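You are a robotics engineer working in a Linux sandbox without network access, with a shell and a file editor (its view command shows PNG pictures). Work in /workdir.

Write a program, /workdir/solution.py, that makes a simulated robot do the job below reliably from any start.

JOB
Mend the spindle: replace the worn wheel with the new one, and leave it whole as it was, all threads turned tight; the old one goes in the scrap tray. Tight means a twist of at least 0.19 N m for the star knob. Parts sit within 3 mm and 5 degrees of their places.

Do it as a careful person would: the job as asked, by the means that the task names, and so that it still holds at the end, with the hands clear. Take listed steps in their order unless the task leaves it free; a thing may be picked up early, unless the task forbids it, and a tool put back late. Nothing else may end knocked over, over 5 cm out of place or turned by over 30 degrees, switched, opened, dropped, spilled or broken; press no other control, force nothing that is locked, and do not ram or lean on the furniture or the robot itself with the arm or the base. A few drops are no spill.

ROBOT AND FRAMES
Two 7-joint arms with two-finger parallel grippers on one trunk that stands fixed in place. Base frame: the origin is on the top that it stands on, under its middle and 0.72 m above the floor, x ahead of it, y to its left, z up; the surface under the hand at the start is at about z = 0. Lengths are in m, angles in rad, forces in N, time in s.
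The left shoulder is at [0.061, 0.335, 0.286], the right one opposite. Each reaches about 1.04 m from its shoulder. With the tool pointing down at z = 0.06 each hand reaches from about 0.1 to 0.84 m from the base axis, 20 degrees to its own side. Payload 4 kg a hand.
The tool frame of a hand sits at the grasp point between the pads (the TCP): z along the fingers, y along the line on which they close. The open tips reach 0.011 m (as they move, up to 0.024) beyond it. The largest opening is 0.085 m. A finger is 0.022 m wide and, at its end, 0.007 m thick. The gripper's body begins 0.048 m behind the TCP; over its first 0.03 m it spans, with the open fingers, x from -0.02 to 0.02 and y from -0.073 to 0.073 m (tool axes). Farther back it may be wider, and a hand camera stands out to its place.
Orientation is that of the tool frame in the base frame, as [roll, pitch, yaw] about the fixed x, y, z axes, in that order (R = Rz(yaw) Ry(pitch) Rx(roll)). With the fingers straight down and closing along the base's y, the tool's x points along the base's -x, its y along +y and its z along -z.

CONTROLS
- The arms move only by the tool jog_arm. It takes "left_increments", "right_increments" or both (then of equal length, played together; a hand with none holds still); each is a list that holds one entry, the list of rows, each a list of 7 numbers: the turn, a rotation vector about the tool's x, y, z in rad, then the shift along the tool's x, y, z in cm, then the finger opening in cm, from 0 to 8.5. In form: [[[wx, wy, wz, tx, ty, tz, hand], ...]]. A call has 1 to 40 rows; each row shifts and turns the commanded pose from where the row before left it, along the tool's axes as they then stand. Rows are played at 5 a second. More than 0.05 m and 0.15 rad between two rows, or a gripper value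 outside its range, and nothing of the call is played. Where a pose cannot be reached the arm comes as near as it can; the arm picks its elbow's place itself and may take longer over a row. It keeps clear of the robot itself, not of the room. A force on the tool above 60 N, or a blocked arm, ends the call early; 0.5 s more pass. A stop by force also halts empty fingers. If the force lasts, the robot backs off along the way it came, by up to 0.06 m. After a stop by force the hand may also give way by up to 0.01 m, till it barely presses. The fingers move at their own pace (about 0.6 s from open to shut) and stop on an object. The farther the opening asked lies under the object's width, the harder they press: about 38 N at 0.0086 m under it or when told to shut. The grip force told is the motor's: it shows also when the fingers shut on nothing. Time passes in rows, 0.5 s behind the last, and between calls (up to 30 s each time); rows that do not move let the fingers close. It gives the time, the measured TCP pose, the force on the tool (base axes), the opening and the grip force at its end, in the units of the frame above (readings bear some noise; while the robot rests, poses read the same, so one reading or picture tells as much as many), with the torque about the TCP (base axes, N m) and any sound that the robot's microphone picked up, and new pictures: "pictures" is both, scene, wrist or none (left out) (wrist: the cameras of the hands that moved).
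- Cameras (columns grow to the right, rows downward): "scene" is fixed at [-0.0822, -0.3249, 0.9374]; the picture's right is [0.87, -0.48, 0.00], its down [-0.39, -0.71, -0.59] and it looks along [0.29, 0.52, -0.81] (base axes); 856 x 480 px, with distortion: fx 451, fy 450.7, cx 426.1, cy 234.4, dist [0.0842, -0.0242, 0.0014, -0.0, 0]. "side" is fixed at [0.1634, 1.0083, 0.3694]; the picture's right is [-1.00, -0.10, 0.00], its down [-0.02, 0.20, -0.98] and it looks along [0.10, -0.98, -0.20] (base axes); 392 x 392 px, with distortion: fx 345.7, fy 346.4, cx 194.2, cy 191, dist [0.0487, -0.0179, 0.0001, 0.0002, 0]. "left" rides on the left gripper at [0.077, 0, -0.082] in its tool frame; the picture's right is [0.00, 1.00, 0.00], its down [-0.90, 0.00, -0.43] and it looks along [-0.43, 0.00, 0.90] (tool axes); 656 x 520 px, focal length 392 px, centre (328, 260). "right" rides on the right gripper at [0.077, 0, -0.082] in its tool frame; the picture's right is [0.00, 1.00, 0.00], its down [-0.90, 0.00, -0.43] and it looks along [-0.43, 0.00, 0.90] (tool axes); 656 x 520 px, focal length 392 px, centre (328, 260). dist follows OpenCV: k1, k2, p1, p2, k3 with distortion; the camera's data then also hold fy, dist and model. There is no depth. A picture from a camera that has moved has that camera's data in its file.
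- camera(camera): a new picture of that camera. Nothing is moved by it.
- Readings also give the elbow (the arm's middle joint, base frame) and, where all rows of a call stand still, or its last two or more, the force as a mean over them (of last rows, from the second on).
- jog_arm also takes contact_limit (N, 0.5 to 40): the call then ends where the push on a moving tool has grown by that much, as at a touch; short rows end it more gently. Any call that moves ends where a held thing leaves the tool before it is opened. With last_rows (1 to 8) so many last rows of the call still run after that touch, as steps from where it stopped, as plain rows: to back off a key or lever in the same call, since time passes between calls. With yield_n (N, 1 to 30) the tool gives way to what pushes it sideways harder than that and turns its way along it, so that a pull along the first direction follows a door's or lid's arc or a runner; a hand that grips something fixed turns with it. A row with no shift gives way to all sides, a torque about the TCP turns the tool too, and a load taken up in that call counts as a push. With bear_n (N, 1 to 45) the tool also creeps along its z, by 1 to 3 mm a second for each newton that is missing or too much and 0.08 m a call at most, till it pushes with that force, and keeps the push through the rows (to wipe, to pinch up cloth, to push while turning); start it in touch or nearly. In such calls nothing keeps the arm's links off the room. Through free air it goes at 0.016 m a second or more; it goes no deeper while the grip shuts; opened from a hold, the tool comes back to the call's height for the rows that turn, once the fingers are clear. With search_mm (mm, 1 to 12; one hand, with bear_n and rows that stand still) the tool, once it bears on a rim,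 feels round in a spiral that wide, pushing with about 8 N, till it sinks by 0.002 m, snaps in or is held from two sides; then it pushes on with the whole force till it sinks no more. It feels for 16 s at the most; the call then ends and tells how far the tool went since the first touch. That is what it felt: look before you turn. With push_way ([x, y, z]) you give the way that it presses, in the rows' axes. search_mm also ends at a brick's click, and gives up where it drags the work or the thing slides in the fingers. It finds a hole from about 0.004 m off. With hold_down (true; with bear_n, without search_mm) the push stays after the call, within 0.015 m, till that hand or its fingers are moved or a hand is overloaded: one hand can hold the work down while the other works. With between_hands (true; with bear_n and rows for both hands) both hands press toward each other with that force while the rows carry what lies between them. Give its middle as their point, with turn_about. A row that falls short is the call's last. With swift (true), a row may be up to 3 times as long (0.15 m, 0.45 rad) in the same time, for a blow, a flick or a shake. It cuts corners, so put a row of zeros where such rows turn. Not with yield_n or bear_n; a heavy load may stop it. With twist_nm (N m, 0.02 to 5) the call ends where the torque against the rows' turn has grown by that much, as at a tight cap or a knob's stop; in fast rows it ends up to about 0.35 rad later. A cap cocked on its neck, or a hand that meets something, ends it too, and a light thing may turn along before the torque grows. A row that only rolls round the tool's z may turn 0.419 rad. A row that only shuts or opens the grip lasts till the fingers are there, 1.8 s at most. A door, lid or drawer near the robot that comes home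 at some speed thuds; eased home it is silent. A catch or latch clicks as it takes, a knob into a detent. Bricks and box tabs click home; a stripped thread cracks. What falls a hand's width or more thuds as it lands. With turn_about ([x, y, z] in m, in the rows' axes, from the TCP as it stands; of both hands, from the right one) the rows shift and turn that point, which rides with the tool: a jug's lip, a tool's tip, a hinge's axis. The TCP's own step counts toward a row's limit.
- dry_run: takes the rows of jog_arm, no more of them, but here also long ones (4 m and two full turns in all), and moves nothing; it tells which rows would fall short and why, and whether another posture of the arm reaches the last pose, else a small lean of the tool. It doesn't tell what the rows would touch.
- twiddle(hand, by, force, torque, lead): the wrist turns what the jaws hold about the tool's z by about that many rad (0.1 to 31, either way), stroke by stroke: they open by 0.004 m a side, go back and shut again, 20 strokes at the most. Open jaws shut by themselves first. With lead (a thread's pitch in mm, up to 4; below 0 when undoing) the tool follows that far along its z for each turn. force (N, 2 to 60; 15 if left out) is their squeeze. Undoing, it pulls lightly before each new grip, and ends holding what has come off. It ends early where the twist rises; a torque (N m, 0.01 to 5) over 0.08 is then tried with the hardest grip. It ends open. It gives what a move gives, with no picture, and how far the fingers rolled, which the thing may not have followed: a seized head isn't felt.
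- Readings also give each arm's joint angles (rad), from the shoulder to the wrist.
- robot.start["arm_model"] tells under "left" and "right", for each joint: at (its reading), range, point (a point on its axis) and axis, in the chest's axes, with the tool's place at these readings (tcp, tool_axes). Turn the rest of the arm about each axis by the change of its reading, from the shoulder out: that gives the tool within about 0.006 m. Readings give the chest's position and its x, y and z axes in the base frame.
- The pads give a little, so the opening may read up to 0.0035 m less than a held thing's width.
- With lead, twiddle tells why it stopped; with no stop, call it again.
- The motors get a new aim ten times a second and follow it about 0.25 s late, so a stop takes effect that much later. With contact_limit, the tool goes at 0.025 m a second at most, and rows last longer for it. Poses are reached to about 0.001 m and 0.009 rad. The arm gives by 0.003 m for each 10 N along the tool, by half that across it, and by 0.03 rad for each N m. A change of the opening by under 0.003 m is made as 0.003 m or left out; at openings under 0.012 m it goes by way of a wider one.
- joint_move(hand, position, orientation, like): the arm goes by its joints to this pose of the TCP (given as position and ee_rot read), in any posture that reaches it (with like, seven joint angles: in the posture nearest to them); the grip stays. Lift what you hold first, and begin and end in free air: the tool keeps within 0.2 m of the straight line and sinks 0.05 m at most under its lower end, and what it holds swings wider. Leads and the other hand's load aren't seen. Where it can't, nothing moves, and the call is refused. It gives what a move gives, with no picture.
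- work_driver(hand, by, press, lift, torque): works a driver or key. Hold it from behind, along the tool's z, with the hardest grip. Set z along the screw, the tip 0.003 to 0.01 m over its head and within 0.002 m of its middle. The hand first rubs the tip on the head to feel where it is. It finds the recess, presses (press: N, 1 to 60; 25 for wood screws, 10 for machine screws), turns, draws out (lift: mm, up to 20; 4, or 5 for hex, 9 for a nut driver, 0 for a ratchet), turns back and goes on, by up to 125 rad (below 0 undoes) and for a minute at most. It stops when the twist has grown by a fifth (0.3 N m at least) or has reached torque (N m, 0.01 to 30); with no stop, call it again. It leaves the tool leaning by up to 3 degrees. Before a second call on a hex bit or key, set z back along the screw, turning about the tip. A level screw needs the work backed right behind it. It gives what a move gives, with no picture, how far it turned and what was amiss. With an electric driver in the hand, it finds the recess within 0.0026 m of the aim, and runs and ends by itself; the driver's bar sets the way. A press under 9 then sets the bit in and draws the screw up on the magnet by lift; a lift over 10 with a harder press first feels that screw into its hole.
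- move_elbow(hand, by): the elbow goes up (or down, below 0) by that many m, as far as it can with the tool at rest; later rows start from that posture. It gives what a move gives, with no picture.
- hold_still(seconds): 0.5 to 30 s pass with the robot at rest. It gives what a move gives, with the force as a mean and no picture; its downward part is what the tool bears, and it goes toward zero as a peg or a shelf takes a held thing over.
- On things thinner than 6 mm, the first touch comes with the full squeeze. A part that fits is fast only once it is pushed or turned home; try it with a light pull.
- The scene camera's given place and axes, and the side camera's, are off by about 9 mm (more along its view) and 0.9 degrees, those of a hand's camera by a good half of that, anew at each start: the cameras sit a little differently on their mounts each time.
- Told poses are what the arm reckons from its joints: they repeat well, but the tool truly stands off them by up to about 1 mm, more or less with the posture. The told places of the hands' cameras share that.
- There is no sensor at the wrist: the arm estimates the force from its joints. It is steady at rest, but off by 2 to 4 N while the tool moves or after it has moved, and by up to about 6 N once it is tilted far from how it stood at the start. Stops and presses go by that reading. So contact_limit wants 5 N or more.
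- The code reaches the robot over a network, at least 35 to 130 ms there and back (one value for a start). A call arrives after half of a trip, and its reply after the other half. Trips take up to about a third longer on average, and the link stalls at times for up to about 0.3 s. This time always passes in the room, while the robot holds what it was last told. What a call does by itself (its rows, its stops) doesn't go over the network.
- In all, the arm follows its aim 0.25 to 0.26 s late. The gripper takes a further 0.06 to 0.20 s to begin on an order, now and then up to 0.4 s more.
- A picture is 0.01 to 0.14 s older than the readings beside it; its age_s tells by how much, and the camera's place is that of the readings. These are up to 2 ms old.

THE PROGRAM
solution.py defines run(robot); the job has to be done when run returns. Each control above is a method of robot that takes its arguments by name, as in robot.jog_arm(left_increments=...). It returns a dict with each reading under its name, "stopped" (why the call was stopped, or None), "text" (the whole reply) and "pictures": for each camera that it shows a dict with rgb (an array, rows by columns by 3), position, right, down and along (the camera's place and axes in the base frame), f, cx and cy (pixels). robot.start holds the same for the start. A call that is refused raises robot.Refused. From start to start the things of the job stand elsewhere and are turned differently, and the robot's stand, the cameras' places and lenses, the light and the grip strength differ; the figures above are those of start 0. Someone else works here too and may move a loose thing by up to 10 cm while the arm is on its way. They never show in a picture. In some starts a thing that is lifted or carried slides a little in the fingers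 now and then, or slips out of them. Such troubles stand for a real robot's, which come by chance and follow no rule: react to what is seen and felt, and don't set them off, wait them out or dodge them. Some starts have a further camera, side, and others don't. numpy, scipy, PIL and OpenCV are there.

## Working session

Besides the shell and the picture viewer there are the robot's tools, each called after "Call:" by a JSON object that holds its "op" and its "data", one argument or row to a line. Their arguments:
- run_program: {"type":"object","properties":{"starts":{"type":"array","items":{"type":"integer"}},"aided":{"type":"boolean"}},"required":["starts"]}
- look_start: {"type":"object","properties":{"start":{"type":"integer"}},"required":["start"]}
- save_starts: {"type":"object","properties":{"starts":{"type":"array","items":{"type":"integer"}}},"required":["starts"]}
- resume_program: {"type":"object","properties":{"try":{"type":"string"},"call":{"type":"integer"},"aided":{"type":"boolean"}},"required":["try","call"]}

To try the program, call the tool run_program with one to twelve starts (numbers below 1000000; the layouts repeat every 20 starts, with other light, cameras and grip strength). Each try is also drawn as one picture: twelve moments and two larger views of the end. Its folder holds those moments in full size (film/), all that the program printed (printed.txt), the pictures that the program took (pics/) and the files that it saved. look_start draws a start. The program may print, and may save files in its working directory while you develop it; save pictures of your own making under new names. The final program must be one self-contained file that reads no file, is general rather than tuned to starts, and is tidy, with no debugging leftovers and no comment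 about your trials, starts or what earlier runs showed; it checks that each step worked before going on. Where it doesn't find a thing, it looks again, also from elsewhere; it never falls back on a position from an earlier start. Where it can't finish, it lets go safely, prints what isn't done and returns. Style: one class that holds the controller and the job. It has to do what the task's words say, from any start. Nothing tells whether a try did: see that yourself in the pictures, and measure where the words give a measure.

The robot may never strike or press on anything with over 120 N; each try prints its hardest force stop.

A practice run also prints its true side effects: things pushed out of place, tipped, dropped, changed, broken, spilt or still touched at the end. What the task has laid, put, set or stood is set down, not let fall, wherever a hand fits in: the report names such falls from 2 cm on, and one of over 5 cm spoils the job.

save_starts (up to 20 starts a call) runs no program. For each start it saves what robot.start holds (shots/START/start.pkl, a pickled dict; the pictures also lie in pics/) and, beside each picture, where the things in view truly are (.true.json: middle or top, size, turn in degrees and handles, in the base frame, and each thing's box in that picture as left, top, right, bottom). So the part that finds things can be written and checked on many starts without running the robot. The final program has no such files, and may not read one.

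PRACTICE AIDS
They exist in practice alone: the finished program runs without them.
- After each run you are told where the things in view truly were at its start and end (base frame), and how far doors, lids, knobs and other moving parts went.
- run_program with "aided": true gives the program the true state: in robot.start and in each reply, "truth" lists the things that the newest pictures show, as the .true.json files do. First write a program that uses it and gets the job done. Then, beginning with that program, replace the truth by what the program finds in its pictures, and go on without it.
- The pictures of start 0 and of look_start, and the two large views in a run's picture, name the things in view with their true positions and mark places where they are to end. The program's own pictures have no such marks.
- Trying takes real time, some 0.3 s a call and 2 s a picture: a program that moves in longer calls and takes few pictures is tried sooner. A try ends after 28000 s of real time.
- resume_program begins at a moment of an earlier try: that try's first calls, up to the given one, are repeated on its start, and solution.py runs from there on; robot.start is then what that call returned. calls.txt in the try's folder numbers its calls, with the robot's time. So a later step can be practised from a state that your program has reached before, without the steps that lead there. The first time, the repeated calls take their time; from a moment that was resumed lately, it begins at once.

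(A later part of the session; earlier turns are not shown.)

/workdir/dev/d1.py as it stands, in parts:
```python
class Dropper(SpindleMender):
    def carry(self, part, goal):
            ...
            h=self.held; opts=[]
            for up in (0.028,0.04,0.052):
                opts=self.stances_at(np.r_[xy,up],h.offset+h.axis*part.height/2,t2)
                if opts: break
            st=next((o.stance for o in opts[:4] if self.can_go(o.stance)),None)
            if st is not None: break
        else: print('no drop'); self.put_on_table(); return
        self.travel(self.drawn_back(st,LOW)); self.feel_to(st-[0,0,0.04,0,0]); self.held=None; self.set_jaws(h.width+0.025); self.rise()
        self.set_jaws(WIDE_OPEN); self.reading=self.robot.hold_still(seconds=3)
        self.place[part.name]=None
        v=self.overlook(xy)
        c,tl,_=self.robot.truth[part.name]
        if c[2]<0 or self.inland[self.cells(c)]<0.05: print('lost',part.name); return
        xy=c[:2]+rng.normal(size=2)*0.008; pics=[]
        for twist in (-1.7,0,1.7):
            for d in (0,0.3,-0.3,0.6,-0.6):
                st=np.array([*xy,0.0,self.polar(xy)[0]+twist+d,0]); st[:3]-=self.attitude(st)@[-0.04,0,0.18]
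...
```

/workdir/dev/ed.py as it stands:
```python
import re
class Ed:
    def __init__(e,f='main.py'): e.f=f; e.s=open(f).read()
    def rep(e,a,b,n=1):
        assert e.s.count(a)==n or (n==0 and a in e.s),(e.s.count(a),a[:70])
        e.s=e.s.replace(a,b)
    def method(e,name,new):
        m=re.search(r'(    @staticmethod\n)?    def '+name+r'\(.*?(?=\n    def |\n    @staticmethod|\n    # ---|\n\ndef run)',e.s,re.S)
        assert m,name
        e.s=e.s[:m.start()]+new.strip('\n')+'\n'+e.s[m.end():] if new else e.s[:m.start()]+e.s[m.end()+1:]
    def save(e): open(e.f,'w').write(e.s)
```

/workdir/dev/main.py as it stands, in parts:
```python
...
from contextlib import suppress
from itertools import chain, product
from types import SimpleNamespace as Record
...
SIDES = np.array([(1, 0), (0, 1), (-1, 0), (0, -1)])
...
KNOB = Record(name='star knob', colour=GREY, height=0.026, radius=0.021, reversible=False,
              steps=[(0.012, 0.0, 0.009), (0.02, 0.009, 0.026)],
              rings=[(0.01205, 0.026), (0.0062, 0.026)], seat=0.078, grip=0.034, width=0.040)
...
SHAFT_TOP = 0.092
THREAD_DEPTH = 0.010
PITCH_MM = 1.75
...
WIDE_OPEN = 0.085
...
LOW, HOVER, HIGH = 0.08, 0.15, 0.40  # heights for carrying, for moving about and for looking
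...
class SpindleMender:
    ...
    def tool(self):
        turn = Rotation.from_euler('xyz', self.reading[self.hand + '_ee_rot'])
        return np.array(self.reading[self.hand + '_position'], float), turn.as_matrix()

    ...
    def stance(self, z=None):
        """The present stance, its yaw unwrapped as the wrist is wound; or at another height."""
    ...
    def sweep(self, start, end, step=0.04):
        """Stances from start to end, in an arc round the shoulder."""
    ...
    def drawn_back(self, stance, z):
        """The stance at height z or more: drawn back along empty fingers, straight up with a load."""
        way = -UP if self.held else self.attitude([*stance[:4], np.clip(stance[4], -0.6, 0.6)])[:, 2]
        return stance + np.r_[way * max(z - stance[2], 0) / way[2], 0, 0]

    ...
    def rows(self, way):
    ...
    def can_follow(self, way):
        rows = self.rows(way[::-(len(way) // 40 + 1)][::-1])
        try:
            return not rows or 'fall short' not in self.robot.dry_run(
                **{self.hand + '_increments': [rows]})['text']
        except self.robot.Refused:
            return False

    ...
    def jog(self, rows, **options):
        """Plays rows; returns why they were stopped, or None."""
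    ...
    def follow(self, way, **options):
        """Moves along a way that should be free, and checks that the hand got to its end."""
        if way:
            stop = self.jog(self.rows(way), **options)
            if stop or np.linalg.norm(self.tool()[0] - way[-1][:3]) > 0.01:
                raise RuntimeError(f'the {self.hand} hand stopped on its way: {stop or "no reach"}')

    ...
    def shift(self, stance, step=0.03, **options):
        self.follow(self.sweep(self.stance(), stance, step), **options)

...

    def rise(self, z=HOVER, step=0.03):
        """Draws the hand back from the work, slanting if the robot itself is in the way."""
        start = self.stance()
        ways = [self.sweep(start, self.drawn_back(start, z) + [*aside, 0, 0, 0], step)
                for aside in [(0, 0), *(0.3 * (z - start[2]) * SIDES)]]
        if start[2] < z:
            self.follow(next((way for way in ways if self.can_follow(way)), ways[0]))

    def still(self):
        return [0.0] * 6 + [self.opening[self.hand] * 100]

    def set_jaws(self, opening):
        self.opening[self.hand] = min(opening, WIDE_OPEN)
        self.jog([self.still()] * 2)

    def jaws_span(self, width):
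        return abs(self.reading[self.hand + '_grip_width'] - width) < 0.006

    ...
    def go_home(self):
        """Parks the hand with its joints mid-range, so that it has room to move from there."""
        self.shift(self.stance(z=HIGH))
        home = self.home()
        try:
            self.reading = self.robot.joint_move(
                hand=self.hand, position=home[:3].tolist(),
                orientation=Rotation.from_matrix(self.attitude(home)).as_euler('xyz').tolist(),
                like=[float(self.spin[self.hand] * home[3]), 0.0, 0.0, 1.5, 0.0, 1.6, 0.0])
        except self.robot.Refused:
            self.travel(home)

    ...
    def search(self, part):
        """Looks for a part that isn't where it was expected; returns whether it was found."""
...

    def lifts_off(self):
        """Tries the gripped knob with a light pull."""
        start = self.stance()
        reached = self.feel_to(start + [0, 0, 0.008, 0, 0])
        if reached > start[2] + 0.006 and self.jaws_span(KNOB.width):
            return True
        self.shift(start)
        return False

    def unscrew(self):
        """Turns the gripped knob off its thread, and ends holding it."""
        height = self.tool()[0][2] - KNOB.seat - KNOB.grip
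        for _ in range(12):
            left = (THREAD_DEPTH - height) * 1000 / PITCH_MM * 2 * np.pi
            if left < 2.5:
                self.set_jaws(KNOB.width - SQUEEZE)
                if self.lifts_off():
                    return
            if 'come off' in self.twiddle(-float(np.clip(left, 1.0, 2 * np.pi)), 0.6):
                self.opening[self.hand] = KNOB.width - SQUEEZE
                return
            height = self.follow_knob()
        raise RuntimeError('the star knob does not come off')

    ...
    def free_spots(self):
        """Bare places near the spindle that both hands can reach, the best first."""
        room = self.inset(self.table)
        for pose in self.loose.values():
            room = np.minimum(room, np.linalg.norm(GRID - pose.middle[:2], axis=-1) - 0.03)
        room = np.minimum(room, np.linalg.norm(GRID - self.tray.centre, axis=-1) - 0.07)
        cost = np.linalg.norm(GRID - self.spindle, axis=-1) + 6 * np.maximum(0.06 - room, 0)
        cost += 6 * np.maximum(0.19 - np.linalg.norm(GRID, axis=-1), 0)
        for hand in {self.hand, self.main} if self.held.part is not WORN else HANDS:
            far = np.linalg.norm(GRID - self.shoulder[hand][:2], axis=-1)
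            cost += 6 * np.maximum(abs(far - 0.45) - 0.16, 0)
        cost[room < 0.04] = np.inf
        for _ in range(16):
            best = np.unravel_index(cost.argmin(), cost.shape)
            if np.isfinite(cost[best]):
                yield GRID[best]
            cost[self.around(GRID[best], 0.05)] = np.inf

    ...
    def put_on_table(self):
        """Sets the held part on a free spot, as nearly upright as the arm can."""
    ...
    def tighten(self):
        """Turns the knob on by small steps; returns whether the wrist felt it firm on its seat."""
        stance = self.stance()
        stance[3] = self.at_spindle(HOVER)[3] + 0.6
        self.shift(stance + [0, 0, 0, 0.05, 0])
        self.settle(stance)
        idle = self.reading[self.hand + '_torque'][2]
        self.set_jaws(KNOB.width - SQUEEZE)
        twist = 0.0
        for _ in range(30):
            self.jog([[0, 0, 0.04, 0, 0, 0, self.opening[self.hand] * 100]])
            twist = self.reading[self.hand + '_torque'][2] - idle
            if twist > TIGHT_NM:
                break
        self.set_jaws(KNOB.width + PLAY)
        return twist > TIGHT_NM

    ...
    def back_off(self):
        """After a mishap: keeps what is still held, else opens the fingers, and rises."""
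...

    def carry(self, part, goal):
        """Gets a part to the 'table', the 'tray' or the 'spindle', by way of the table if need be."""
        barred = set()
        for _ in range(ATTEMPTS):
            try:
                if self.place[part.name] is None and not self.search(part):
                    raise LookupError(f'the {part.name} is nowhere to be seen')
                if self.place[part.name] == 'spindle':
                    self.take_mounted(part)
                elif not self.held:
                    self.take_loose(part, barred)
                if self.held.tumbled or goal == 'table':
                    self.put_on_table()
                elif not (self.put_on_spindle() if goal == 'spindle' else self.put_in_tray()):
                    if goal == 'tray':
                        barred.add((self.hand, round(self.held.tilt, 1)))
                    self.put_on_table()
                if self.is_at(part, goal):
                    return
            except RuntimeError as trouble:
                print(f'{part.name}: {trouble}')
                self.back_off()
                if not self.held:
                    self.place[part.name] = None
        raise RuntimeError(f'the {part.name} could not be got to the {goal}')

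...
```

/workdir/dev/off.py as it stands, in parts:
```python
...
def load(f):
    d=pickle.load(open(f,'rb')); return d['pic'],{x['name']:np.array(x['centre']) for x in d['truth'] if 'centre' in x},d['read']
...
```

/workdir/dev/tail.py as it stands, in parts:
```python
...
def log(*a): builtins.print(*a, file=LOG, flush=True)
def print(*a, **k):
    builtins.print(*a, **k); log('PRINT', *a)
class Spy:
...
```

```bash
cd /workdir; python3 - <<'EOF'
import glob,re
for d in sorted(glob.glob('runs/01[2-9]_start*/log.txt')):
    out=[];h=None
    for l in open(d):
        if l.startswith('<height_on_spindle star') and 'None' not in l: h=float(l.split('=')[1]); out.append(f'h{h*1000:.1f}')
        m=re.search(r"twid.*rolled: (-[\d.]+)'.*strokes: (\d+)'(.*)",l)
        if m: out.append(f"[{m[1]}/{m[2]} {'OFF' if 'come off' in m[3] else 'ROSE' if 'rose' in m[3] else m[3][13:30]}]")
        if l.startswith(('>set_down','>put_on_table')): break
        if 'stopped in row 2' in l and out: out.append('pull-stop')
    print(d[5:-8],' '.join(out[9:18]))
EOF
grep -n "twid" -A1 runs/00*/log.txt 2>/dev/null | grep -i "rose\|hard\|come off" | cut -c1-260 | head
```

```text
012_start0 
012_start1 [-0.925/2 ROSE] h10.2 [-0.454/2 ROSE] [-0.541/2 ROSE] [-0.175/2 ROSE] [-0.454/2 ROSE] [-0.471/2 ROSE] [-0.942/2 ROSE] [-0.942/2 ROSE]
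012_start19 
012_start3 [-3.054/4 t turns too hard,] h9.9 [-2.025/4 ROSE] [-5.672/6 ROSE] [-3.456/4 t turns too hard,] [-6.283/3 ] [-6.283/3 ] [-2.88/4 t turns too hard,] [-6.283/3 ]
014_start0 [-6.283/3 ] h8.6 [-4.939/3 ] h10.1 pull-stop [-0.995/1 ] h10.1
014_start1 [-6.283/3 ] h8.6 [-5.201/3 ] h10.1 pull-stop [-0.995/1 ] h10.0
014_start19 [-6.283/3 ] h8.2 [-6.283/3 ] h9.9 pull-stop [-0.995/1 ] h9.9
014_start2 [-6.283/3 ] h8.9 [-4.084/3 ] h9.5 pull-stop [-1.78/2 ] h10.3
014_start3 [-6.283/3 ] h7.6 [-6.283/3 ] h9.1 [-0.192/2 ROSE] h9.5 pull-stop [-0.035/2 ROSE] h9.7
014_start9 [-6.283/3 ] h8.9 [-3.944/3 ] h10.1 pull-stop [-0.995/1 ] h10.3 pull-stop [-0.995/1 ]
016_start0 [-6.283/3 ] h8.7 [-4.66/3 ] h10.3 pull-stop [-0.995/1 ] h10.6
016_start19 [-6.283/3 ] h8.1 [-6.283/3 ] h9.7 pull-stop [-0.297/2 ROSE] h9.5 pull-stop [-1.641/2 ]
016_start2 [-6.283/3 ] h9.1 [-3.386/2 ] h9.7 h9.4 pull-stop [-1.798/2 ] h10.3 pull-stop
017_start20 [-6.283/3 ] h9.1 [-3.264/2 ] h10.1 pull-stop [-0.995/2 ] h10.5 pull-stop [-0.995/2 ]
018_start20 [-6.283/3 ] h9.2 [-2.915/3 ] h9.7 pull-stop [-1.012/2 ] h10.1 pull-stop [-0.995/2 ]
019_start40 [-6.283/3 ] h8.3 [-6.161/3 OFF]
019_start43 [-6.283/3 ] h8.3 [-5.934/3 ] h10.3 pull-stop [-0.192/2 ROSE] h10.1 pull-stop [-0.297/2 ROSE]
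```

```bash
cd /workdir; awk '$2>323 && $2<345' runs/019_start43/calls.txt | tr '\n' ';'; cd dev; cat > d2.py <<'EOF'

def run(robot):
    r0=robot.start
    robot.start={**pickle.load(open('/workdir/shots/3/start.pkl','rb')),**r0}
    spy=Spy(robot); m=SpindleMender(spy); spy.m=m; m.hand=m.main='left'; m.spindle=np.array([0.2431,-0.0299])
    def show(tag):
        t=[x for x in robot.camera(camera='left')['truth'] if x['name']=='star knob'][0]; r=m.reading
        print(tag,np.round(r['left_position'],4),r['left_grip_width'],r['left_contact_force'],r['left_torque'],'knob',t['centre'],t['yaw'],t['tilt'],(r['stopped'] or '')[:30])
    m.opening['left']=0.062; m.set_jaws(0.062); show('open'); m.set_jaws(0.028); show('shut')
    for k in range(10):
        m.jog([[0,0,-0.1,0,0,-0.003,2.8]]); show('turn')
    for k in range(6):
        m.jog([[0,0,0,0,0,-0.12,2.8]]); show('pull')
EOF
cat main.py tail.py d2.py > ../solution.py
```

```text
114 323.6 s twiddle;115 323.6 s camera;116 324.6 s jog_arm;117 325.3 s jog_arm;118 326.1 s jog_arm;119 326.8 s jog_arm;120 328.2 s jog_arm;121 329.3 s jog_arm;122 330.1 s jog_arm;123 342.9 s twiddle;124 342.9 s camera;125 343.8 s jog_arm;126 344.6 s jog_arm;
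```

Call:
{"op": "resume_program", "data": {
  "try": "019_start43",
  "call": 119,
  "aided": true
}}

```text
start 43: the program ran to its end; ended at 343 s after 36 calls; force stops 0; side effects: ws knob is still touched; picture: runs/020_start43/film.png
truly, at the start (base frame, m): spacer ring middle [0.243, -0.03, 0.024], turned -90.0 degrees; new wheel middle [0.236, 0.179, 0.018], turned -80.0 degrees; clamping flange middle [0.243, -0.03, 0.071], turned -90.0 degrees; star knob middle [0.243, -0.03, 0.091], turned -90.0 degrees; worn wheel middle [0.243, -0.03, 0.046], turned -90.0 degrees; scrap tray top [0.268, -0.25, 0.004], turned -90.0 degrees; leaflet middle [0.536, 0.041, 0.133], turned -99.0 degrees; scrap tray middle [0.268, -0.25, 0.013], turned -90.0 degrees
truly, at the end (base frame, m): spacer ring middle [0.243, -0.03, 0.024], turned -90.0 degrees; new wheel middle [0.236, 0.179, 0.018], turned -80.0 degrees; clamping flange middle [0.243, -0.03, 0.071], turned -90.0 degrees; star knob middle [0.243, -0.03, 0.107], turned -108.0 degrees; worn wheel middle [0.243, -0.03, 0.046], turned -90.0 degrees; scrap tray top [0.268, -0.25, 0.004], turned -90.0 degrees; scrap tray middle [0.268, -0.25, 0.013], turned -90.0 degrees; leaflet middle [0.536, 0.041, 0.133], turned -99.0 degrees
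open [ 0.2434 -0.0294  0.1227] 0.0608 [0.4, -1.8, -0.2] [0.2, 0.06, -0.3] knob [0.243, -0.03, 0.101] -112.0 0 
shut [ 0.243  -0.0294  0.1228] 0.0407 [-0.4, -1.5, 0.6] [0.2, 0.14, -0.29] knob [0.243, -0.03, 0.101] -112.0 0 
turn [ 0.243  -0.0297  0.1228] 0.0407 [0.5, -1.2, 0.1] [0.15, 0.09, -0.69] knob [0.243, -0.03, 0.101] -109.0 0 
turn [ 0.2429 -0.0295  0.1228] 0.0407 [0.5, -1.8, 1.5] [0.36, 0.09, -0.52] knob [0.243, -0.03, 0.101] -109.0 0 
turn [ 0.243  -0.0294  0.123 ] 0.04 [-0.1, -1.6, 0.8] [0.35, 0.07, -0.33] knob [0.243, -0.03, 0.101] -109.0 0 
turn [ 0.2431 -0.0297  0.123 ] 0.0396 [0.7, -1.1, 0.5] [0.32, 0.11, -1.03] knob [0.243, -0.03, 0.101] -109.0 0 
turn [ 0.2429 -0.0299  0.1229] 0.0403 [1.0, -1.9, -0.8] [0.39, 0.05, -0.84] knob [0.243, -0.03, 0.101] -109.0 0 
turn [ 0.243  -0.03    0.1229] 0.0407 [0.8, -2.2, -0.7] [0.41, 0.03, -0.75] knob [0.243, -0.03, 0.101] -109.0 0 
turn [ 0.243 -0.03   0.123] 0.0407 [0.7, -3.7, -0.8] [0.67, 0.1, -0.66] knob [0.243, -0.03, 0.101] -109.0 0 
turn [ 0.2429 -0.0298  0.123 ] 0.0403 [0.2, -0.8, 0.2] [0.19, 0.06, -0.32] knob [0.243, -0.03, 0.101] -109.0 0 
turn [ 0.2432 -0.03    0.123 ] 0.0396 [1.9, -1.9, 0.3] [0.13, -0.01, -0.76] knob [0.243, -0.03, 0.101] -109.0 0 
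turn [ 0.2426 -0.0297  0.1229] 0.0403 [1.4, -0.5, 2.9] [0.36, 0.15, -0.72] knob [0.243, -0.03, 0.101] -109.0 0 
pull [ 0.2426 -0.0296  0.1229] 0.0403 [2.7, -2.2, -1.0] [0.33, 0.2, -0.74] knob [0.243, -0.03, 0.101] -109.0 0 
pull [ 0.2427 -0.03    0.1249] 0.0403 [0.5, -0.9, 0.4] [0.2, 0.08, -0.22] knob [0.243, -0.03, 0.103] -108.0 0 
pull [ 0.2428 -0.0298  0.1256] 0.0403 [1.9, -2.1, -0.9] [0.26, 0.24, -0.19] knob [0.243, -0.03, 0.103] -108.0 0 
pull [ 0.2425 -0.0301  0.1276] 0.0403 [2.1, -1.0, -1.6] [0.18, 0.28, -0.18] knob [0.243, -0.03, 0.105] -108.0 0 
pull [ 0.2427 -0.0297  0.1281] 0.0403 [1.3, -1.2, -1.1] [0.21, 0.17, -0.16] knob [0.243, -0.03, 0.106] -108.0 0 
pull [ 0.2428 -0.0301  0.1291] 0.0403 [1.0, -1.2, 0.5] [0.22, 0.12, -0.21] knob [0.243, -0.03, 0.107] -108.0 0
```

```bash
cd /workdir/dev; python3 - <<'EOF'
s=open('d2.py').read()
a=s.index("    for k in range(10):")
s=s[:a]+'''    for k in range(3):
        st=m.stance()
        m.jog([[0,0,0,0,0,-0.1,2.8]]*4+[m.still()]*2); show('pull')
        if m.tool()[0][2]>st[2]+0.0025: break
        m.jog([[0,0,0,0,0,0.1,2.8]]*4); show('back')
        m.jog([[0,0,-0.1,0,0,-0.003,2.8]]*8,twist_nm=0.3); show('turn')
'''
open('d2.py','w').write(s)
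EOF
cat main.py tail.py d2.py > ../solution.py
```

```text
(no output)
```

Call:
{"op": "resume_program", "data": {
  "try": "019_start43",
  "call": 119,
  "aided": true
}}

```text
start 43: the program ran to its end; ended at 331 s after 6 calls; force stops 0; side effects: ws knob is still touched; picture: runs/021_start43/film.png
truly, at the start (base frame, m): spacer ring middle [0.243, -0.03, 0.024], turned -90.0 degrees; new wheel middle [0.236, 0.179, 0.018], turned -80.0 degrees; clamping flange middle [0.243, -0.03, 0.071], turned -90.0 degrees; star knob middle [0.243, -0.03, 0.091], turned -90.0 degrees; worn wheel middle [0.243, -0.03, 0.046], turned -90.0 degrees; scrap tray top [0.268, -0.25, 0.004], turned -90.0 degrees; leaflet middle [0.536, 0.041, 0.133], turned -99.0 degrees; scrap tray middle [0.268, -0.25, 0.013], turned -90.0 degrees
truly, at the end (base frame, m): spacer ring middle [0.243, -0.03, 0.024], turned -90.0 degrees; new wheel middle [0.236, 0.179, 0.018], turned -80.0 degrees; clamping flange middle [0.243, -0.03, 0.071], turned -90.0 degrees; star knob middle [0.243, -0.031, 0.104], turned -112.0 degrees; worn wheel middle [0.243, -0.03, 0.046], turned -90.0 degrees; scrap tray top [0.268, -0.25, 0.004], turned -90.0 degrees; scrap tray middle [0.268, -0.25, 0.013], turned -90.0 degrees; leaflet middle [0.536, 0.041, 0.133], turned -99.0 degrees
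open [ 0.2434 -0.0294  0.1227] 0.0608 [0.4, -1.8, -0.2] [0.2, 0.06, -0.3] knob [0.243, -0.03, 0.101] -112.0 0 
shut [ 0.243  -0.0294  0.1228] 0.0407 [0.0, -1.4, 0.5] [0.19, 0.21, -0.29] knob [0.243, -0.03, 0.101] -112.0 0 
pull [ 0.2427 -0.0302  0.1264] 0.0407 [1.3, -2.1, -1.1] [0.36, 0.25, -0.35] knob [0.243, -0.031, 0.104] -112.0 0
```

```bash
cd /workdir/dev; python3 - <<'EOF'
from ed import Ed
e=Ed(); rep=e.rep; method=e.method
rep("from itertools import chain, product","from itertools import chain")
rep("THREAD_DEPTH = 0.010","THREAD_DEPTH = 0.0102")
method('lifts_off','''
    def lifts_off(self):
        """Tries the gripped knob with a light, steady pull."""
        start = self.tool()[0][2]
        self.jog([self.row(advance=-0.001)] * 4 + [self.row()] * 2)
        if self.tool()[0][2] > start + 0.0025 and self.jaws_span(KNOB.width):
            return True
        self.jog([self.row(advance=0.002)] * 2)
        return False
''')
method('still','''
    def row(self, roll=0.0, advance=0.0):
        """A row that only turns about the fingers or moves along them."""
        return [0.0, 0.0, roll, 0.0, 0.0, advance * 100, self.opening[self.hand] * 100]
''')
rep("self.still()","self.row()",2)
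rep("self.jog([[0, 0, 0.04, 0, 0, 0, self.opening[self.hand] * 100]])","self.jog([self.row(roll=0.04)])")
rep("        for _ in range(12):\n            left","        for _ in range(16):\n            left")
method('rise','''
    def rise(self, z=HOVER, step=0.03):
        """Draws the hand back from the work, another way if the robot itself hinders that."""
        start = self.stance()
        if start[2] < z:
            ends = [self.drawn_back(start, z), self.stance(z)]
            ends += [self.stance(z) + [*(0.3 * (z - start[2]) * side), 0, 0, 0] for side in SIDES]
            ways = [self.sweep(start, end, step) for end in ends]
            self.follow(next((way for way in ways if self.can_follow(way)), ways[1]))
''')
rep("""        self.shift(self.stance(z=HIGH))
        home = self.home()
""","""        self.jog(self.rows(self.sweep(self.stance(), self.stance(HIGH) * [1, 1, 1, 1, 0])))
        if self.tool()[0][2] < 0.75 * HIGH:
            raise RuntimeError(f'the {self.hand} hand does not get clear of the table')
        home = self.home()
""")
e.save()
t=Ed('d1.py')
t.rep("    def carry(self, part, goal):\n","""    def carry(self, part, goal):
        try: self.drop(part, goal)
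        except RuntimeError as e:
            print('ERR',part.name,str(e)[:90]); self.back_off()
            if self.held: self.put_on_table()
            self.go_home()
    def drop(self, part, goal):
""")
t.rep("self.set_jaws(WIDE_OPEN); self.reading=self.robot.hold_still(seconds=3)","self.set_jaws(WIDE_OPEN); self.go_home()")
t.save()
EOF
cat main.py tail.py d1.py > ../solution.py; python3 -c "import main"
```

```text
(no output)
```

Call:
{"op": "run_program", "data": {
  "starts": [41,44,45,46,47,48,50,51],
  "aided": true
}}

```text
start 41: the program ran to its end; ended at 676 s after 483 calls; force stops 0; side effects: none; picture: runs/022_start41/film.png
truly, at the start (base frame, m): spacer ring middle [0.228, -0.168, 0.024], turned -45.0 degrees; new wheel middle [0.117, -0.02, 0.018], turned 62.0 degrees; clamping flange middle [0.228, -0.168, 0.071], turned -45.0 degrees; star knob middle [0.228, -0.168, 0.091], turned -45.0 degrees; worn wheel middle [0.228, -0.168, 0.046], turned -45.0 degrees; scrap tray top [0.402, -0.305, 0.004], turned -45.0 degrees; leaflet middle [0.421, -0.048, 0.133], turned -39.0 degrees; scrap tray middle [0.402, -0.305, 0.013], turned -45.0 degrees
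truly, at the end (base frame, m): spacer ring middle [0.228, -0.168, 0.024], turned -45.0 degrees; new wheel middle [0.229, -0.129, 0.042], turned -54.0 degrees; clamping flange middle [0.203, -0.225, 0.014], turned -65.0 degrees; star knob middle [0.329, -0.146, 0.013], turned -149.0 degrees; worn wheel middle [0.387, -0.317, 0.031], turned -154.0 degrees; scrap tray top [0.398, -0.308, 0.004], turned -45.0 degrees; leaflet middle [0.421, -0.048, 0.133], turned -39.0 degrees
star  0.01 -0.6 1.0 -> [ 0.329 -0.146  0.013] 180 3
clamp 0.34 0 0 -> [ 0.203 -0.225  0.014] 21 2
worn  0.65 -0.6 1.0 -> [ 0.387 -0.317  0.031] 90 0
new w 0.12 0.6 -0.85 -> [ 0.229 -0.129  0.042] 131 3
Stopped: end. Not done: clamping flange to the spindle, star knob to the spindle

start 44: the program ran to its end; ended at 608 s after 348 calls; force stops 0; side effects: none; picture: runs/022_start44/film.png
truly, at the start (base frame, m): spacer ring middle [0.243, 0.02, 0.024], turned -90.0 degrees; new wheel middle [0.363, 0.034, 0.018], turned 88.0 degrees; clamping flange middle [0.243, 0.02, 0.071], turned -90.0 degrees; star knob middle [0.243, 0.02, 0.091], turned -90.0 degrees; worn wheel middle [0.243, 0.02, 0.046], turned -90.0 degrees; scrap tray top [0.268, -0.2, 0.004], turned -90.0 degrees; scrap tray middle [0.268, -0.2, 0.013], turned -90.0 degrees; leaflet middle [0.572, 0.084, 0.133], turned -86.0 degrees
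truly, at the end (base frame, m): spacer ring middle [0.243, 0.02, 0.024], turned -90.0 degrees; new wheel middle [0.372, 0.035, 0.018], turned 82.0 degrees; clamping flange middle [0.363, -0.013, 0.007], turned 151.0 degrees; star knob middle [0.25, 0.116, 0.021], turned -153.0 degrees; worn wheel middle [0.317, 0.054, 0.027], turned 169.0 degrees; scrap tray top [0.268, -0.2, 0.004], turned -90.0 degrees
star  0.68 1.15 -0.85 -> [0.25  0.116 0.021] 90 3
clamp 0.78 -0.85 1.15 -> [ 0.363 -0.013  0.007] 180 3
worn  0.13 0.6 -0.85 -> [0.318 0.054 0.027] 90 3
ERR new wheel the fingers met something beside the new wheel
Stopped: end. Not done: clamping flange to the spindle, star knob to the spindle

start 45: the program ran to its end; ended at 618 s after 369 calls; force stops 0; side effects: none; picture: runs/022_start45/film.png
truly, at the start (base frame, m): spacer ring middle [0.243, -0.03, 0.024], turned -90.0 degrees; new wheel middle [0.276, 0.12, 0.018], turned -37.0 degrees; clamping flange middle [0.243, -0.03, 0.071], turned -90.0 degrees; star knob middle [0.243, -0.03, 0.091], turned -90.0 degrees; worn wheel middle [0.243, -0.03, 0.046], turned -90.0 degrees; scrap tray top [0.268, -0.25, 0.004], turned -90.0 degrees; leaflet middle [0.526, 0.054, 0.133], turned -82.0 degrees; scrap tray middle [0.268, -0.25, 0.013], turned -90.0 degrees
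truly, at the end (base frame, m): spacer ring middle [0.243, -0.03, 0.024], turned -82.0 degrees; new wheel middle [0.215, 0.025, 0.037], turned 129.0 degrees; clamping flange middle [0.29, 0.031, 0.017], turned -79.0 degrees; star knob middle [0.325, -0.024, 0.013], turned -168.0 degrees; worn wheel middle [0.349, -0.078, 0.027], turned 23.0 degrees; scrap tray top [0.268, -0.25, 0.004], turned -90.0 degrees
star  0.3 -0.6 1.0 -> [ 0.324 -0.025  0.013] 0 3
clamp 0.54 0 0 -> [0.29  0.031 0.017] 0 3
worn  0.18 0.6 -0.85 -> [ 0.349 -0.078  0.027] 90 3
new w 0.15 0.6 -0.85 -> [0.215 0.025 0.037] 90 3
Stopped: end. Not done: clamping flange to the spindle, star knob to the spindle

start 46: the program ran to its end; ended at 650 s after 370 calls; force stops 0; side effects: none; picture: runs/022_start46/film.png
truly, at the start (base frame, m): spacer ring middle [0.243, -0.03, 0.024], turned -90.0 degrees; new wheel middle [0.22, 0.146, 0.018], turned 68.0 degrees; clamping flange middle [0.243, -0.03, 0.071], turned -90.0 degrees; star knob middle [0.243, -0.03, 0.091], turned -90.0 degrees; worn wheel middle [0.243, -0.03, 0.046], turned -90.0 degrees; scrap tray top [0.268, -0.25, 0.004], turned -90.0 degrees; scrap tray middle [0.268, -0.25, 0.013], turned -90.0 degrees; leaflet middle [0.573, -0.053, 0.133], turned -89.0 degrees
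truly, at the end (base frame, m): spacer ring middle [0.243, -0.03, 0.024], turned -90.0 degrees; new wheel middle [0.373, 0.03, 0.027], turned 27.0 degrees; clamping flange middle [0.246, -0.09, 0.017], turned -90.0 degrees; star knob middle [0.258, -0.262, 0.017], turned -50.0 degrees; worn wheel middle [0.289, -0.22, 0.031], turned 148.0 degrees; scrap tray top [0.276, -0.248, 0.004], turned -93.0 degrees
star  0.52 -0.6 0.35 -> [ 0.243 -0.264  0.017] 0 3
clamp 0.33 0 0 -> [ 0.246 -0.09   0.017] 0 3
worn  0.63 -0.6 1.0 -> [ 0.289 -0.22   0.031] 90 3
new w 0.87 0.6 -0.85 -> [0.373 0.03  0.027] 90 3
Stopped: end. Not done: clamping flange to the spindle, star knob to the spindle

start 47: the program ran to its end; ended at 590 s after 328 calls; force stops 0; side effects: none; picture: runs/022_start47/film.png
truly, at the start (base frame, m): spacer ring middle [0.243, 0.02, 0.024], turned -90.0 degrees; new wheel middle [0.298, 0.22, 0.018], turned 35.0 degrees; clamping flange middle [0.243, 0.02, 0.071], turned -90.0 degrees; star knob middle [0.243, 0.02, 0.091], turned -90.0 degrees; worn wheel middle [0.243, 0.02, 0.046], turned -90.0 degrees; scrap tray top [0.268, -0.2, 0.004], turned -90.0 degrees; leaflet middle [0.535, 0.059, 0.133], turned -94.0 degrees; scrap tray middle [0.268, -0.2, 0.013], turned -90.0 degrees
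truly, at the end (base frame, m): spacer ring middle [0.243, 0.02, 0.024], turned -90.0 degrees; new wheel middle [0.327, 0.048, 0.025], turned -82.0 degrees; clamping flange middle [0.354, 0.022, 0.007], turned -102.0 degrees; star knob middle [0.269, -0.199, 0.025], turned -38.0 degrees; worn wheel middle [0.323, -0.013, 0.027], turned 9.0 degrees; scrap tray top [0.268, -0.2, 0.004], turned -90.0 degrees
star  0.57 0.6 -0.85 -> [ 0.269 -0.199  0.025] 90 3
take failed clamping flange 1.15 the right hand stopped on its way: stopped in row 11 (right hand): the arm was blocked (upper arm on something outside); the commanded pose is now the measured one
ERR worn wheel the right hand stopped on its way: stopped in row 3 (right hand): the arm was blocked (upp
new w 0.08 -0.6 1.0 -> [0.327 0.048 0.025] 163 3
Stopped: end. Not done: clamping flange to the spindle, star knob to the spindle

start 48: the program ran to its end; ended at 560 s after 300 calls; force stops 0; side effects: none; picture: runs/022_start48/film.png
truly, at the start (base frame, m): spacer ring middle [0.243, 0.02, 0.024], turned -90.0 degrees; new wheel middle [0.221, 0.171, 0.018], turned 52.0 degrees; clamping flange middle [0.243, 0.02, 0.071], turned -90.0 degrees; star knob middle [0.243, 0.02, 0.091], turned -90.0 degrees; worn wheel middle [0.243, 0.02, 0.046], turned -90.0 degrees; scrap tray top [0.268, -0.2, 0.004], turned -90.0 degrees; leaflet middle [0.519, -0.071, 0.133], turned -107.0 degrees; scrap tray middle [0.268, -0.2, 0.013], turned -90.0 degrees
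truly, at the end (base frame, m): spacer ring middle [0.243, 0.02, 0.024], turned -89.0 degrees; new wheel middle [0.348, -0.074, 0.018], turned -14.0 degrees; clamping flange middle [0.31, 0.018, 0.007], turned 9.0 degrees; star knob middle [0.327, 0.069, 0.013], turned 74.0 degrees; worn wheel middle [0.22, -0.093, 0.018], turned 107.0 degrees; scrap tray top [0.268, -0.2, 0.004], turned -90.0 degrees
take failed star knob -0.6 the star knob is not where it was
clamp 0.19 -0.85 1.15 -> [0.31  0.018 0.007] 178 3
ERR worn wheel the right hand stopped on its way: stopped in row 4 (right hand): the arm was blocked (upp
ERR new wheel the right hand stopped on its way: stopped in row 13 (right hand): the arm was blocked (up
Stopped: end. Not done: clamping flange to the spindle, star knob to the spindle

start 50: the program ran to its end; ended at 512 s after 277 calls; force stops 0; side effects: none; picture: runs/022_start50/film.png
truly, at the start (base frame, m): spacer ring middle [0.193, 0.07, 0.024], turned -90.0 degrees; new wheel middle [0.321, 0.217, 0.018], turned 8.0 degrees; clamping flange middle [0.193, 0.07, 0.071], turned -90.0 degrees; star knob middle [0.193, 0.07, 0.091], turned -90.0 degrees; worn wheel middle [0.193, 0.07, 0.046], turned -90.0 degrees; scrap tray top [0.218, -0.15, 0.004], turned -90.0 degrees; leaflet middle [0.504, 0.023, 0.133], turned -84.0 degrees; scrap tray middle [0.218, -0.15, 0.013], turned -90.0 degrees
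truly, at the end (base frame, m): spacer ring middle [0.193, 0.07, 0.024], turned -90.0 degrees; new wheel middle [0.346, 0.267, 0.018], turned 7.0 degrees; clamping flange middle [0.303, 0.103, 0.007], turned -69.0 degrees; star knob middle [0.287, 0.013, 0.013], turned 137.0 degrees; worn wheel middle [0.236, 0.109, 0.029], turned -110.0 degrees; scrap tray top [0.218, -0.15, 0.004], turned -90.0 degrees
star  0.39 0.6 -0.85 -> [0.287 0.013 0.013] 180 3
take failed clamping flange 1.15 no hand can get at the clamping flange
worn  0.01 0 0 -> [0.236 0.109 0.029] 10 3
ERR new wheel the new wheel is not where it was
Stopped: end. Not done: clamping flange to the spindle, star knob to the spindle

start 51: the program ran to its end; ended at 607 s after 360 calls; force stops 0; side effects: none; picture: runs/022_start51/film.png
truly, at the start (base frame, m): spacer ring middle [0.243, 0.02, 0.024], turned -90.0 degrees; new wheel middle [0.338, 0.23, 0.018], turned 73.0 degrees; clamping flange middle [0.243, 0.02, 0.071], turned -90.0 degrees; star knob middle [0.243, 0.02, 0.091], turned -90.0 degrees; worn wheel middle [0.243, 0.02, 0.046], turned -90.0 degrees; scrap tray top [0.268, -0.2, 0.004], turned -90.0 degrees; leaflet middle [0.561, -0.081, 0.133], turned -101.0 degrees; scrap tray middle [0.268, -0.2, 0.013], turned -90.0 degrees
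truly, at the end (base frame, m): spacer ring middle [0.243, 0.02, 0.024], turned -90.0 degrees; new wheel middle [0.125, 0.124, 0.027], turned -52.0 degrees; clamping flange middle [0.263, -0.043, 0.017], turned -105.0 degrees; star knob middle [0.172, 0.142, 0.013], turned -74.0 degrees; worn wheel middle [0.352, -0.02, 0.018], turned -37.0 degrees; scrap tray top [0.268, -0.2, 0.004], turned -90.0 degrees
ERR star knob the left hand stopped on its way: stopped in row 19 (left hand): the held thing left the t
clamp 0.03 0 0 -> [ 0.263 -0.043  0.017] 0 3
ERR worn wheel the left hand stopped on its way: stopped in row 9 (left hand): the held thing left the to
new w 0.75 -0.6 1.0 -> [0.125 0.124 0.027] 90 3
Stopped: end. Not done: clamping flange to the spindle, star knob to the spindle
```

```bash
cd /workdir; for k in 47 48; do grep -n -B3 "was blocked" runs/022_start$k/log.txt | grep -v "PRINT\|^--" | sed 's/the commanded pose.*//' | cut -c1-215; done; grep -n "MOVED" runs/022_start{48,50,44}/log.txt | cut -c1-200 | head; python3 - <<'EOF'
import pickle
s=pickle.load(open('/workdir/shots/0/start.pkl','rb')); print(s['arm_model']['right'])
EOF
grep -h "dry:" runs/022_start47/log.txt | head -2
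```

```text
168-<is_at clamping flange = True
169->take_loose clamping flange set()
170-<plan_grip clamping flange = {'stance': '[0.3518 0.0119 0.0245 1.4821 1.15  ]', 'cost': '2.0130664330134747', 'hand': 'right', 'width': '0.03', 'swing': '1.15'}
171:  #197 t=437 jog_ r p=[ 0.3422 -0.0667  0.1497] w=0.052 F=[1.8, 1.1, 1.0] Tz=0.4 q=[-0.8  1.1 -1.1  2.5  0.7 -0.2  0.8] ['the right upper arm leant on something, up to 109 N', 'hardest press of base, trunk or ar
226-   !!MOVED worn wheel (array([ 0.302, -0.018,  0.035]), 92, 10.0) -> (array([ 0.314, -0.015,  0.028]), 93, 9.0)
227-  #251 t=492 jog_ r p=[ 0.3039 -0.028   0.0404] w=0.0791 F=[0.8, 0.4, 0.9] Tz=0.29 q=[-0.6  1.5 -1.1  2.3  1.4  0.2  0.5] ['hardest press of base, trunk or arm so far: 70 N', 'stops so far: 1']
228-   !!MOVED worn wheel (array([ 0.314, -0.015,  0.028]), 93, 9.0) -> (array([ 0.322, -0.013,  0.027]), 90, 9.0)
229:  #253 t=494 jog_ r p=[ 0.3082 -0.0423  0.0635] w=0.0791 F=[0.3, 1.1, -0.1] Tz=0.14 q=[-0.7  1.5 -1.3  2.3  1.2  0.4  0.6] ['the right upper arm leant on something, up to 38 N', 'hardest press of base, trunk or 
231->back_off
232-  #254 t=495 jog_ r p=[ 0.308  -0.0423  0.0637] w=0.0851 F=[0.4, 1.1, -0.2] Tz=0.15 q=[-0.7  1.5 -1.3  2.3  1.2  0.4  0.6] ['the right upper arm leant on something, up to 10 N', 'hardest press of base, trunk or 
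233:  #256 t=496 jog_ r p=[ 0.3021 -0.0429  0.074 ] w=0.0851 F=[0.1, 1.1, 0.4] Tz=0.18 q=[-0.7  1.5 -1.3  2.3  1.2  0.4  0.6] ['the right upper arm leant on something, up to 65 N', 'hardest press of base, trunk or a
219-  #240 t=483 jog_ r p=[ 0.2137 -0.0587  0.042 ] w=0.0524 F=[0.2, -1.1, -0.7] Tz=-0.33 q=[-0.5  1.4 -0.9  2.4  0.6  0.1  1.4] inhand=[ 0.1  0.2 11.2] tilt=91 ["stopped in row 10 (right hand): the force on the too
220-   !!MOVED worn wheel (array([ 0.21 , -0.05 ,  0.036]), 91, -161.0) -> (array([ 0.22 , -0.093,  0.018]), 180, 107.0)
221-  #241 t=485 jog_ r p=[ 0.2138 -0.0587  0.0419] w=0.0797 F=[0.2, -1.4, -0.2] Tz=-0.3 q=[-0.5  1.4 -0.9  2.4  0.6  0.1  1.4] 
222:  #243 t=486 jog_ r p=[ 0.2248 -0.0832  0.0826] w=0.0797 F=[0.8, -1.3, -0.1] Tz=-0.1 q=[-0.7  1.3 -1.1  2.4  0.6  0.3  1.3] ['the right upper arm leant on something, up to 36 N', 'stops so far: 1', 'stopped in r
224->back_off
225-  #244 t=487 jog_ r p=[ 0.2253 -0.0834  0.0824] w=0.0853 F=[1.1, -1.2, -0.1] Tz=-0.13 q=[-0.7  1.3 -1.1  2.4  0.6  0.3  1.3] ['the right upper arm leant on something, up to 11 N', 'stops so far: 1']
226:  #246 t=488 jog_ r p=[ 0.2204 -0.0823  0.0914] w=0.0853 F=[0.8, -1.7, 0.0] Tz=-0.11 q=[-0.7  1.3 -1.1  2.4  0.5  0.3  1.3] ['the right upper arm leant on something, up to 62 N', 'hardest press of base, trunk or
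264-<fit new wheel = fit [ 0.3461 -0.0719  0.    ] share 0.70
265-HELD new wheel [10.3 -0.9 26.2] -0.6 true (array([ 9.4, -0. , 26.9]), 0)
266-  #283 t=537 jog_ r p=[ 0.346  -0.0662  0.0802] w=0.0524 F=[0.8, 1.0, -1.9] Tz=-0.19 q=[ 0.7  0.9 -0.5  1.6  0.7  1.4  0.1] inhand=[-1.3  0.4 12. ] tilt=0 ['hardest press of base, trunk or arm so far: 58 N', 'st
267:  #286 t=541 jog_ r p=[ 0.2777 -0.1772  0.0783] w=0.0524 F=[0.1, -1.2, -1.2] Tz=-0.07 q=[-0.8  1.  -1.2  2.3  0.6  0.6  1.2] inhand=[-1.2 -0.1 11.8] tilt=70 ['the right upper arm leant on something, up to 112 N'
269->back_off
270:  #288 t=542 jog_ r p=[ 0.2754 -0.1734  0.0913] w=0.0524 F=[-0.2, -0.7, -1.8] Tz=-0.25 q=[-0.8  1.  -1.3  2.3  0.6  0.6  1.2] inhand=[-1.2  0.3 11.8] tilt=70 ['the right upper arm leant on something, up to 53 N'
runs/022_start48/log.txt:103:   !!MOVED star knob (array([0.243, 0.02 , 0.099]), 0, -92.0) -> (array([0.243, 0.02 , 0.106]), 1, -107.0)
runs/022_start48/log.txt:119:   !!MOVED star knob (array([0.354, 0.019, 0.013]), 0, 74.0) -> (array([0.327, 0.069, 0.013]), 0, 74.0)
runs/022_start48/log.txt:166:   !!MOVED clamping flange (array([0.293, 0.   , 0.035]), 114, 52.0) -> (array([0.31 , 0.018, 0.007]), 178, 9.0)
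runs/022_start48/log.txt:220:   !!MOVED worn wheel (array([ 0.21 , -0.05 ,  0.036]), 91, -161.0) -> (array([ 0.22 , -0.093,  0.018]), 180, 107.0)
runs/022_start50/log.txt:136:   !!MOVED star knob (array([0.239, 0.049, 0.031]), 83, -61.0) -> (array([0.287, 0.013, 0.013]), 180, 137.0)
runs/022_start50/log.txt:220:   !!MOVED worn wheel (array([0.233, 0.11 , 0.032]), 0, -109.0) -> (array([0.236, 0.109, 0.029]), 10, -110.0)
runs/022_start50/log.txt:236:   !!MOVED new wheel (array([0.321, 0.217, 0.018]), 0, 8.0) -> (array([0.335, 0.245, 0.018]), 0, 8.0)
runs/022_start50/log.txt:238:   !!MOVED new wheel (array([0.335, 0.245, 0.018]), 0, 8.0) -> (array([0.346, 0.267, 0.018]), 0, 7.0)
runs/022_start44/log.txt:161:   !!MOVED star knob (array([0.281, 0.14 , 0.024]), 115, 29.0) -> (array([0.276, 0.121, 0.021]), 74, 10.0)
runs/022_start44/log.txt:164:   !!MOVED star knob (array([0.276, 0.121, 0.021]), 74, 10.0) -> (array([0.25 , 0.116, 0.021]), 90, -153.0)
{'at': [0.72204, 0.32219, -0.07505, 1.4022, 0.02409, 1.41686, 2.3438], 'range': [[-3.05433, 3.05433], [-2.19911, 2.19911], [-3.05433, 3.05433], [0.03491, 2.53073], [-3.05433, 3.05433], [-2.04204, 2.04204], [-3.05433, 3.05433]], 'point': [[0.06, -0.33, -0.1283], [0.0636, -0.334, 0.0], [0.1178, -0.2948, 0.1996], [0.1632, -0.2463, 0.3993], [0.3027, -0.0945, 0.3677], [0.3757, -0.0195, 0.3516], [0.3758, -0.0192, 0.1842]], 'axis': [[0.0, 0.0, 1.0], [-0.6609, 0.7505, 0.0], [-0.2377, -0.2093, -0.9485], [-0.7124, 0.7014, 0.0237], [-0.6909, -0.7068, 0.1521], [-0.7151, 0.699, 0.0], [-0.0009, -0.0009, 1.0]], 'slides': [False, False, False, False, False, False, False], 'tcp': [0.3759, -0.0191, 0.0421], 'tool_axes': [[-1.0, 0.001, -0.0009], [0.001, 1.0, 0.0009], [0.0009, 0.0009, -1.0]]}
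  #222 dry: ould fall short: row 26 (row 26: joint 6 at its end (1 is at the shoulder); short by 0.04 m and 0.087 rad; another post
  #241 dry: would fall short: row 23, 24, 25, 26, 27, 28, 29, 30, 33, 34, 35, 36 (row 23: joint 4 at its end (1 is at the shoulder)
```

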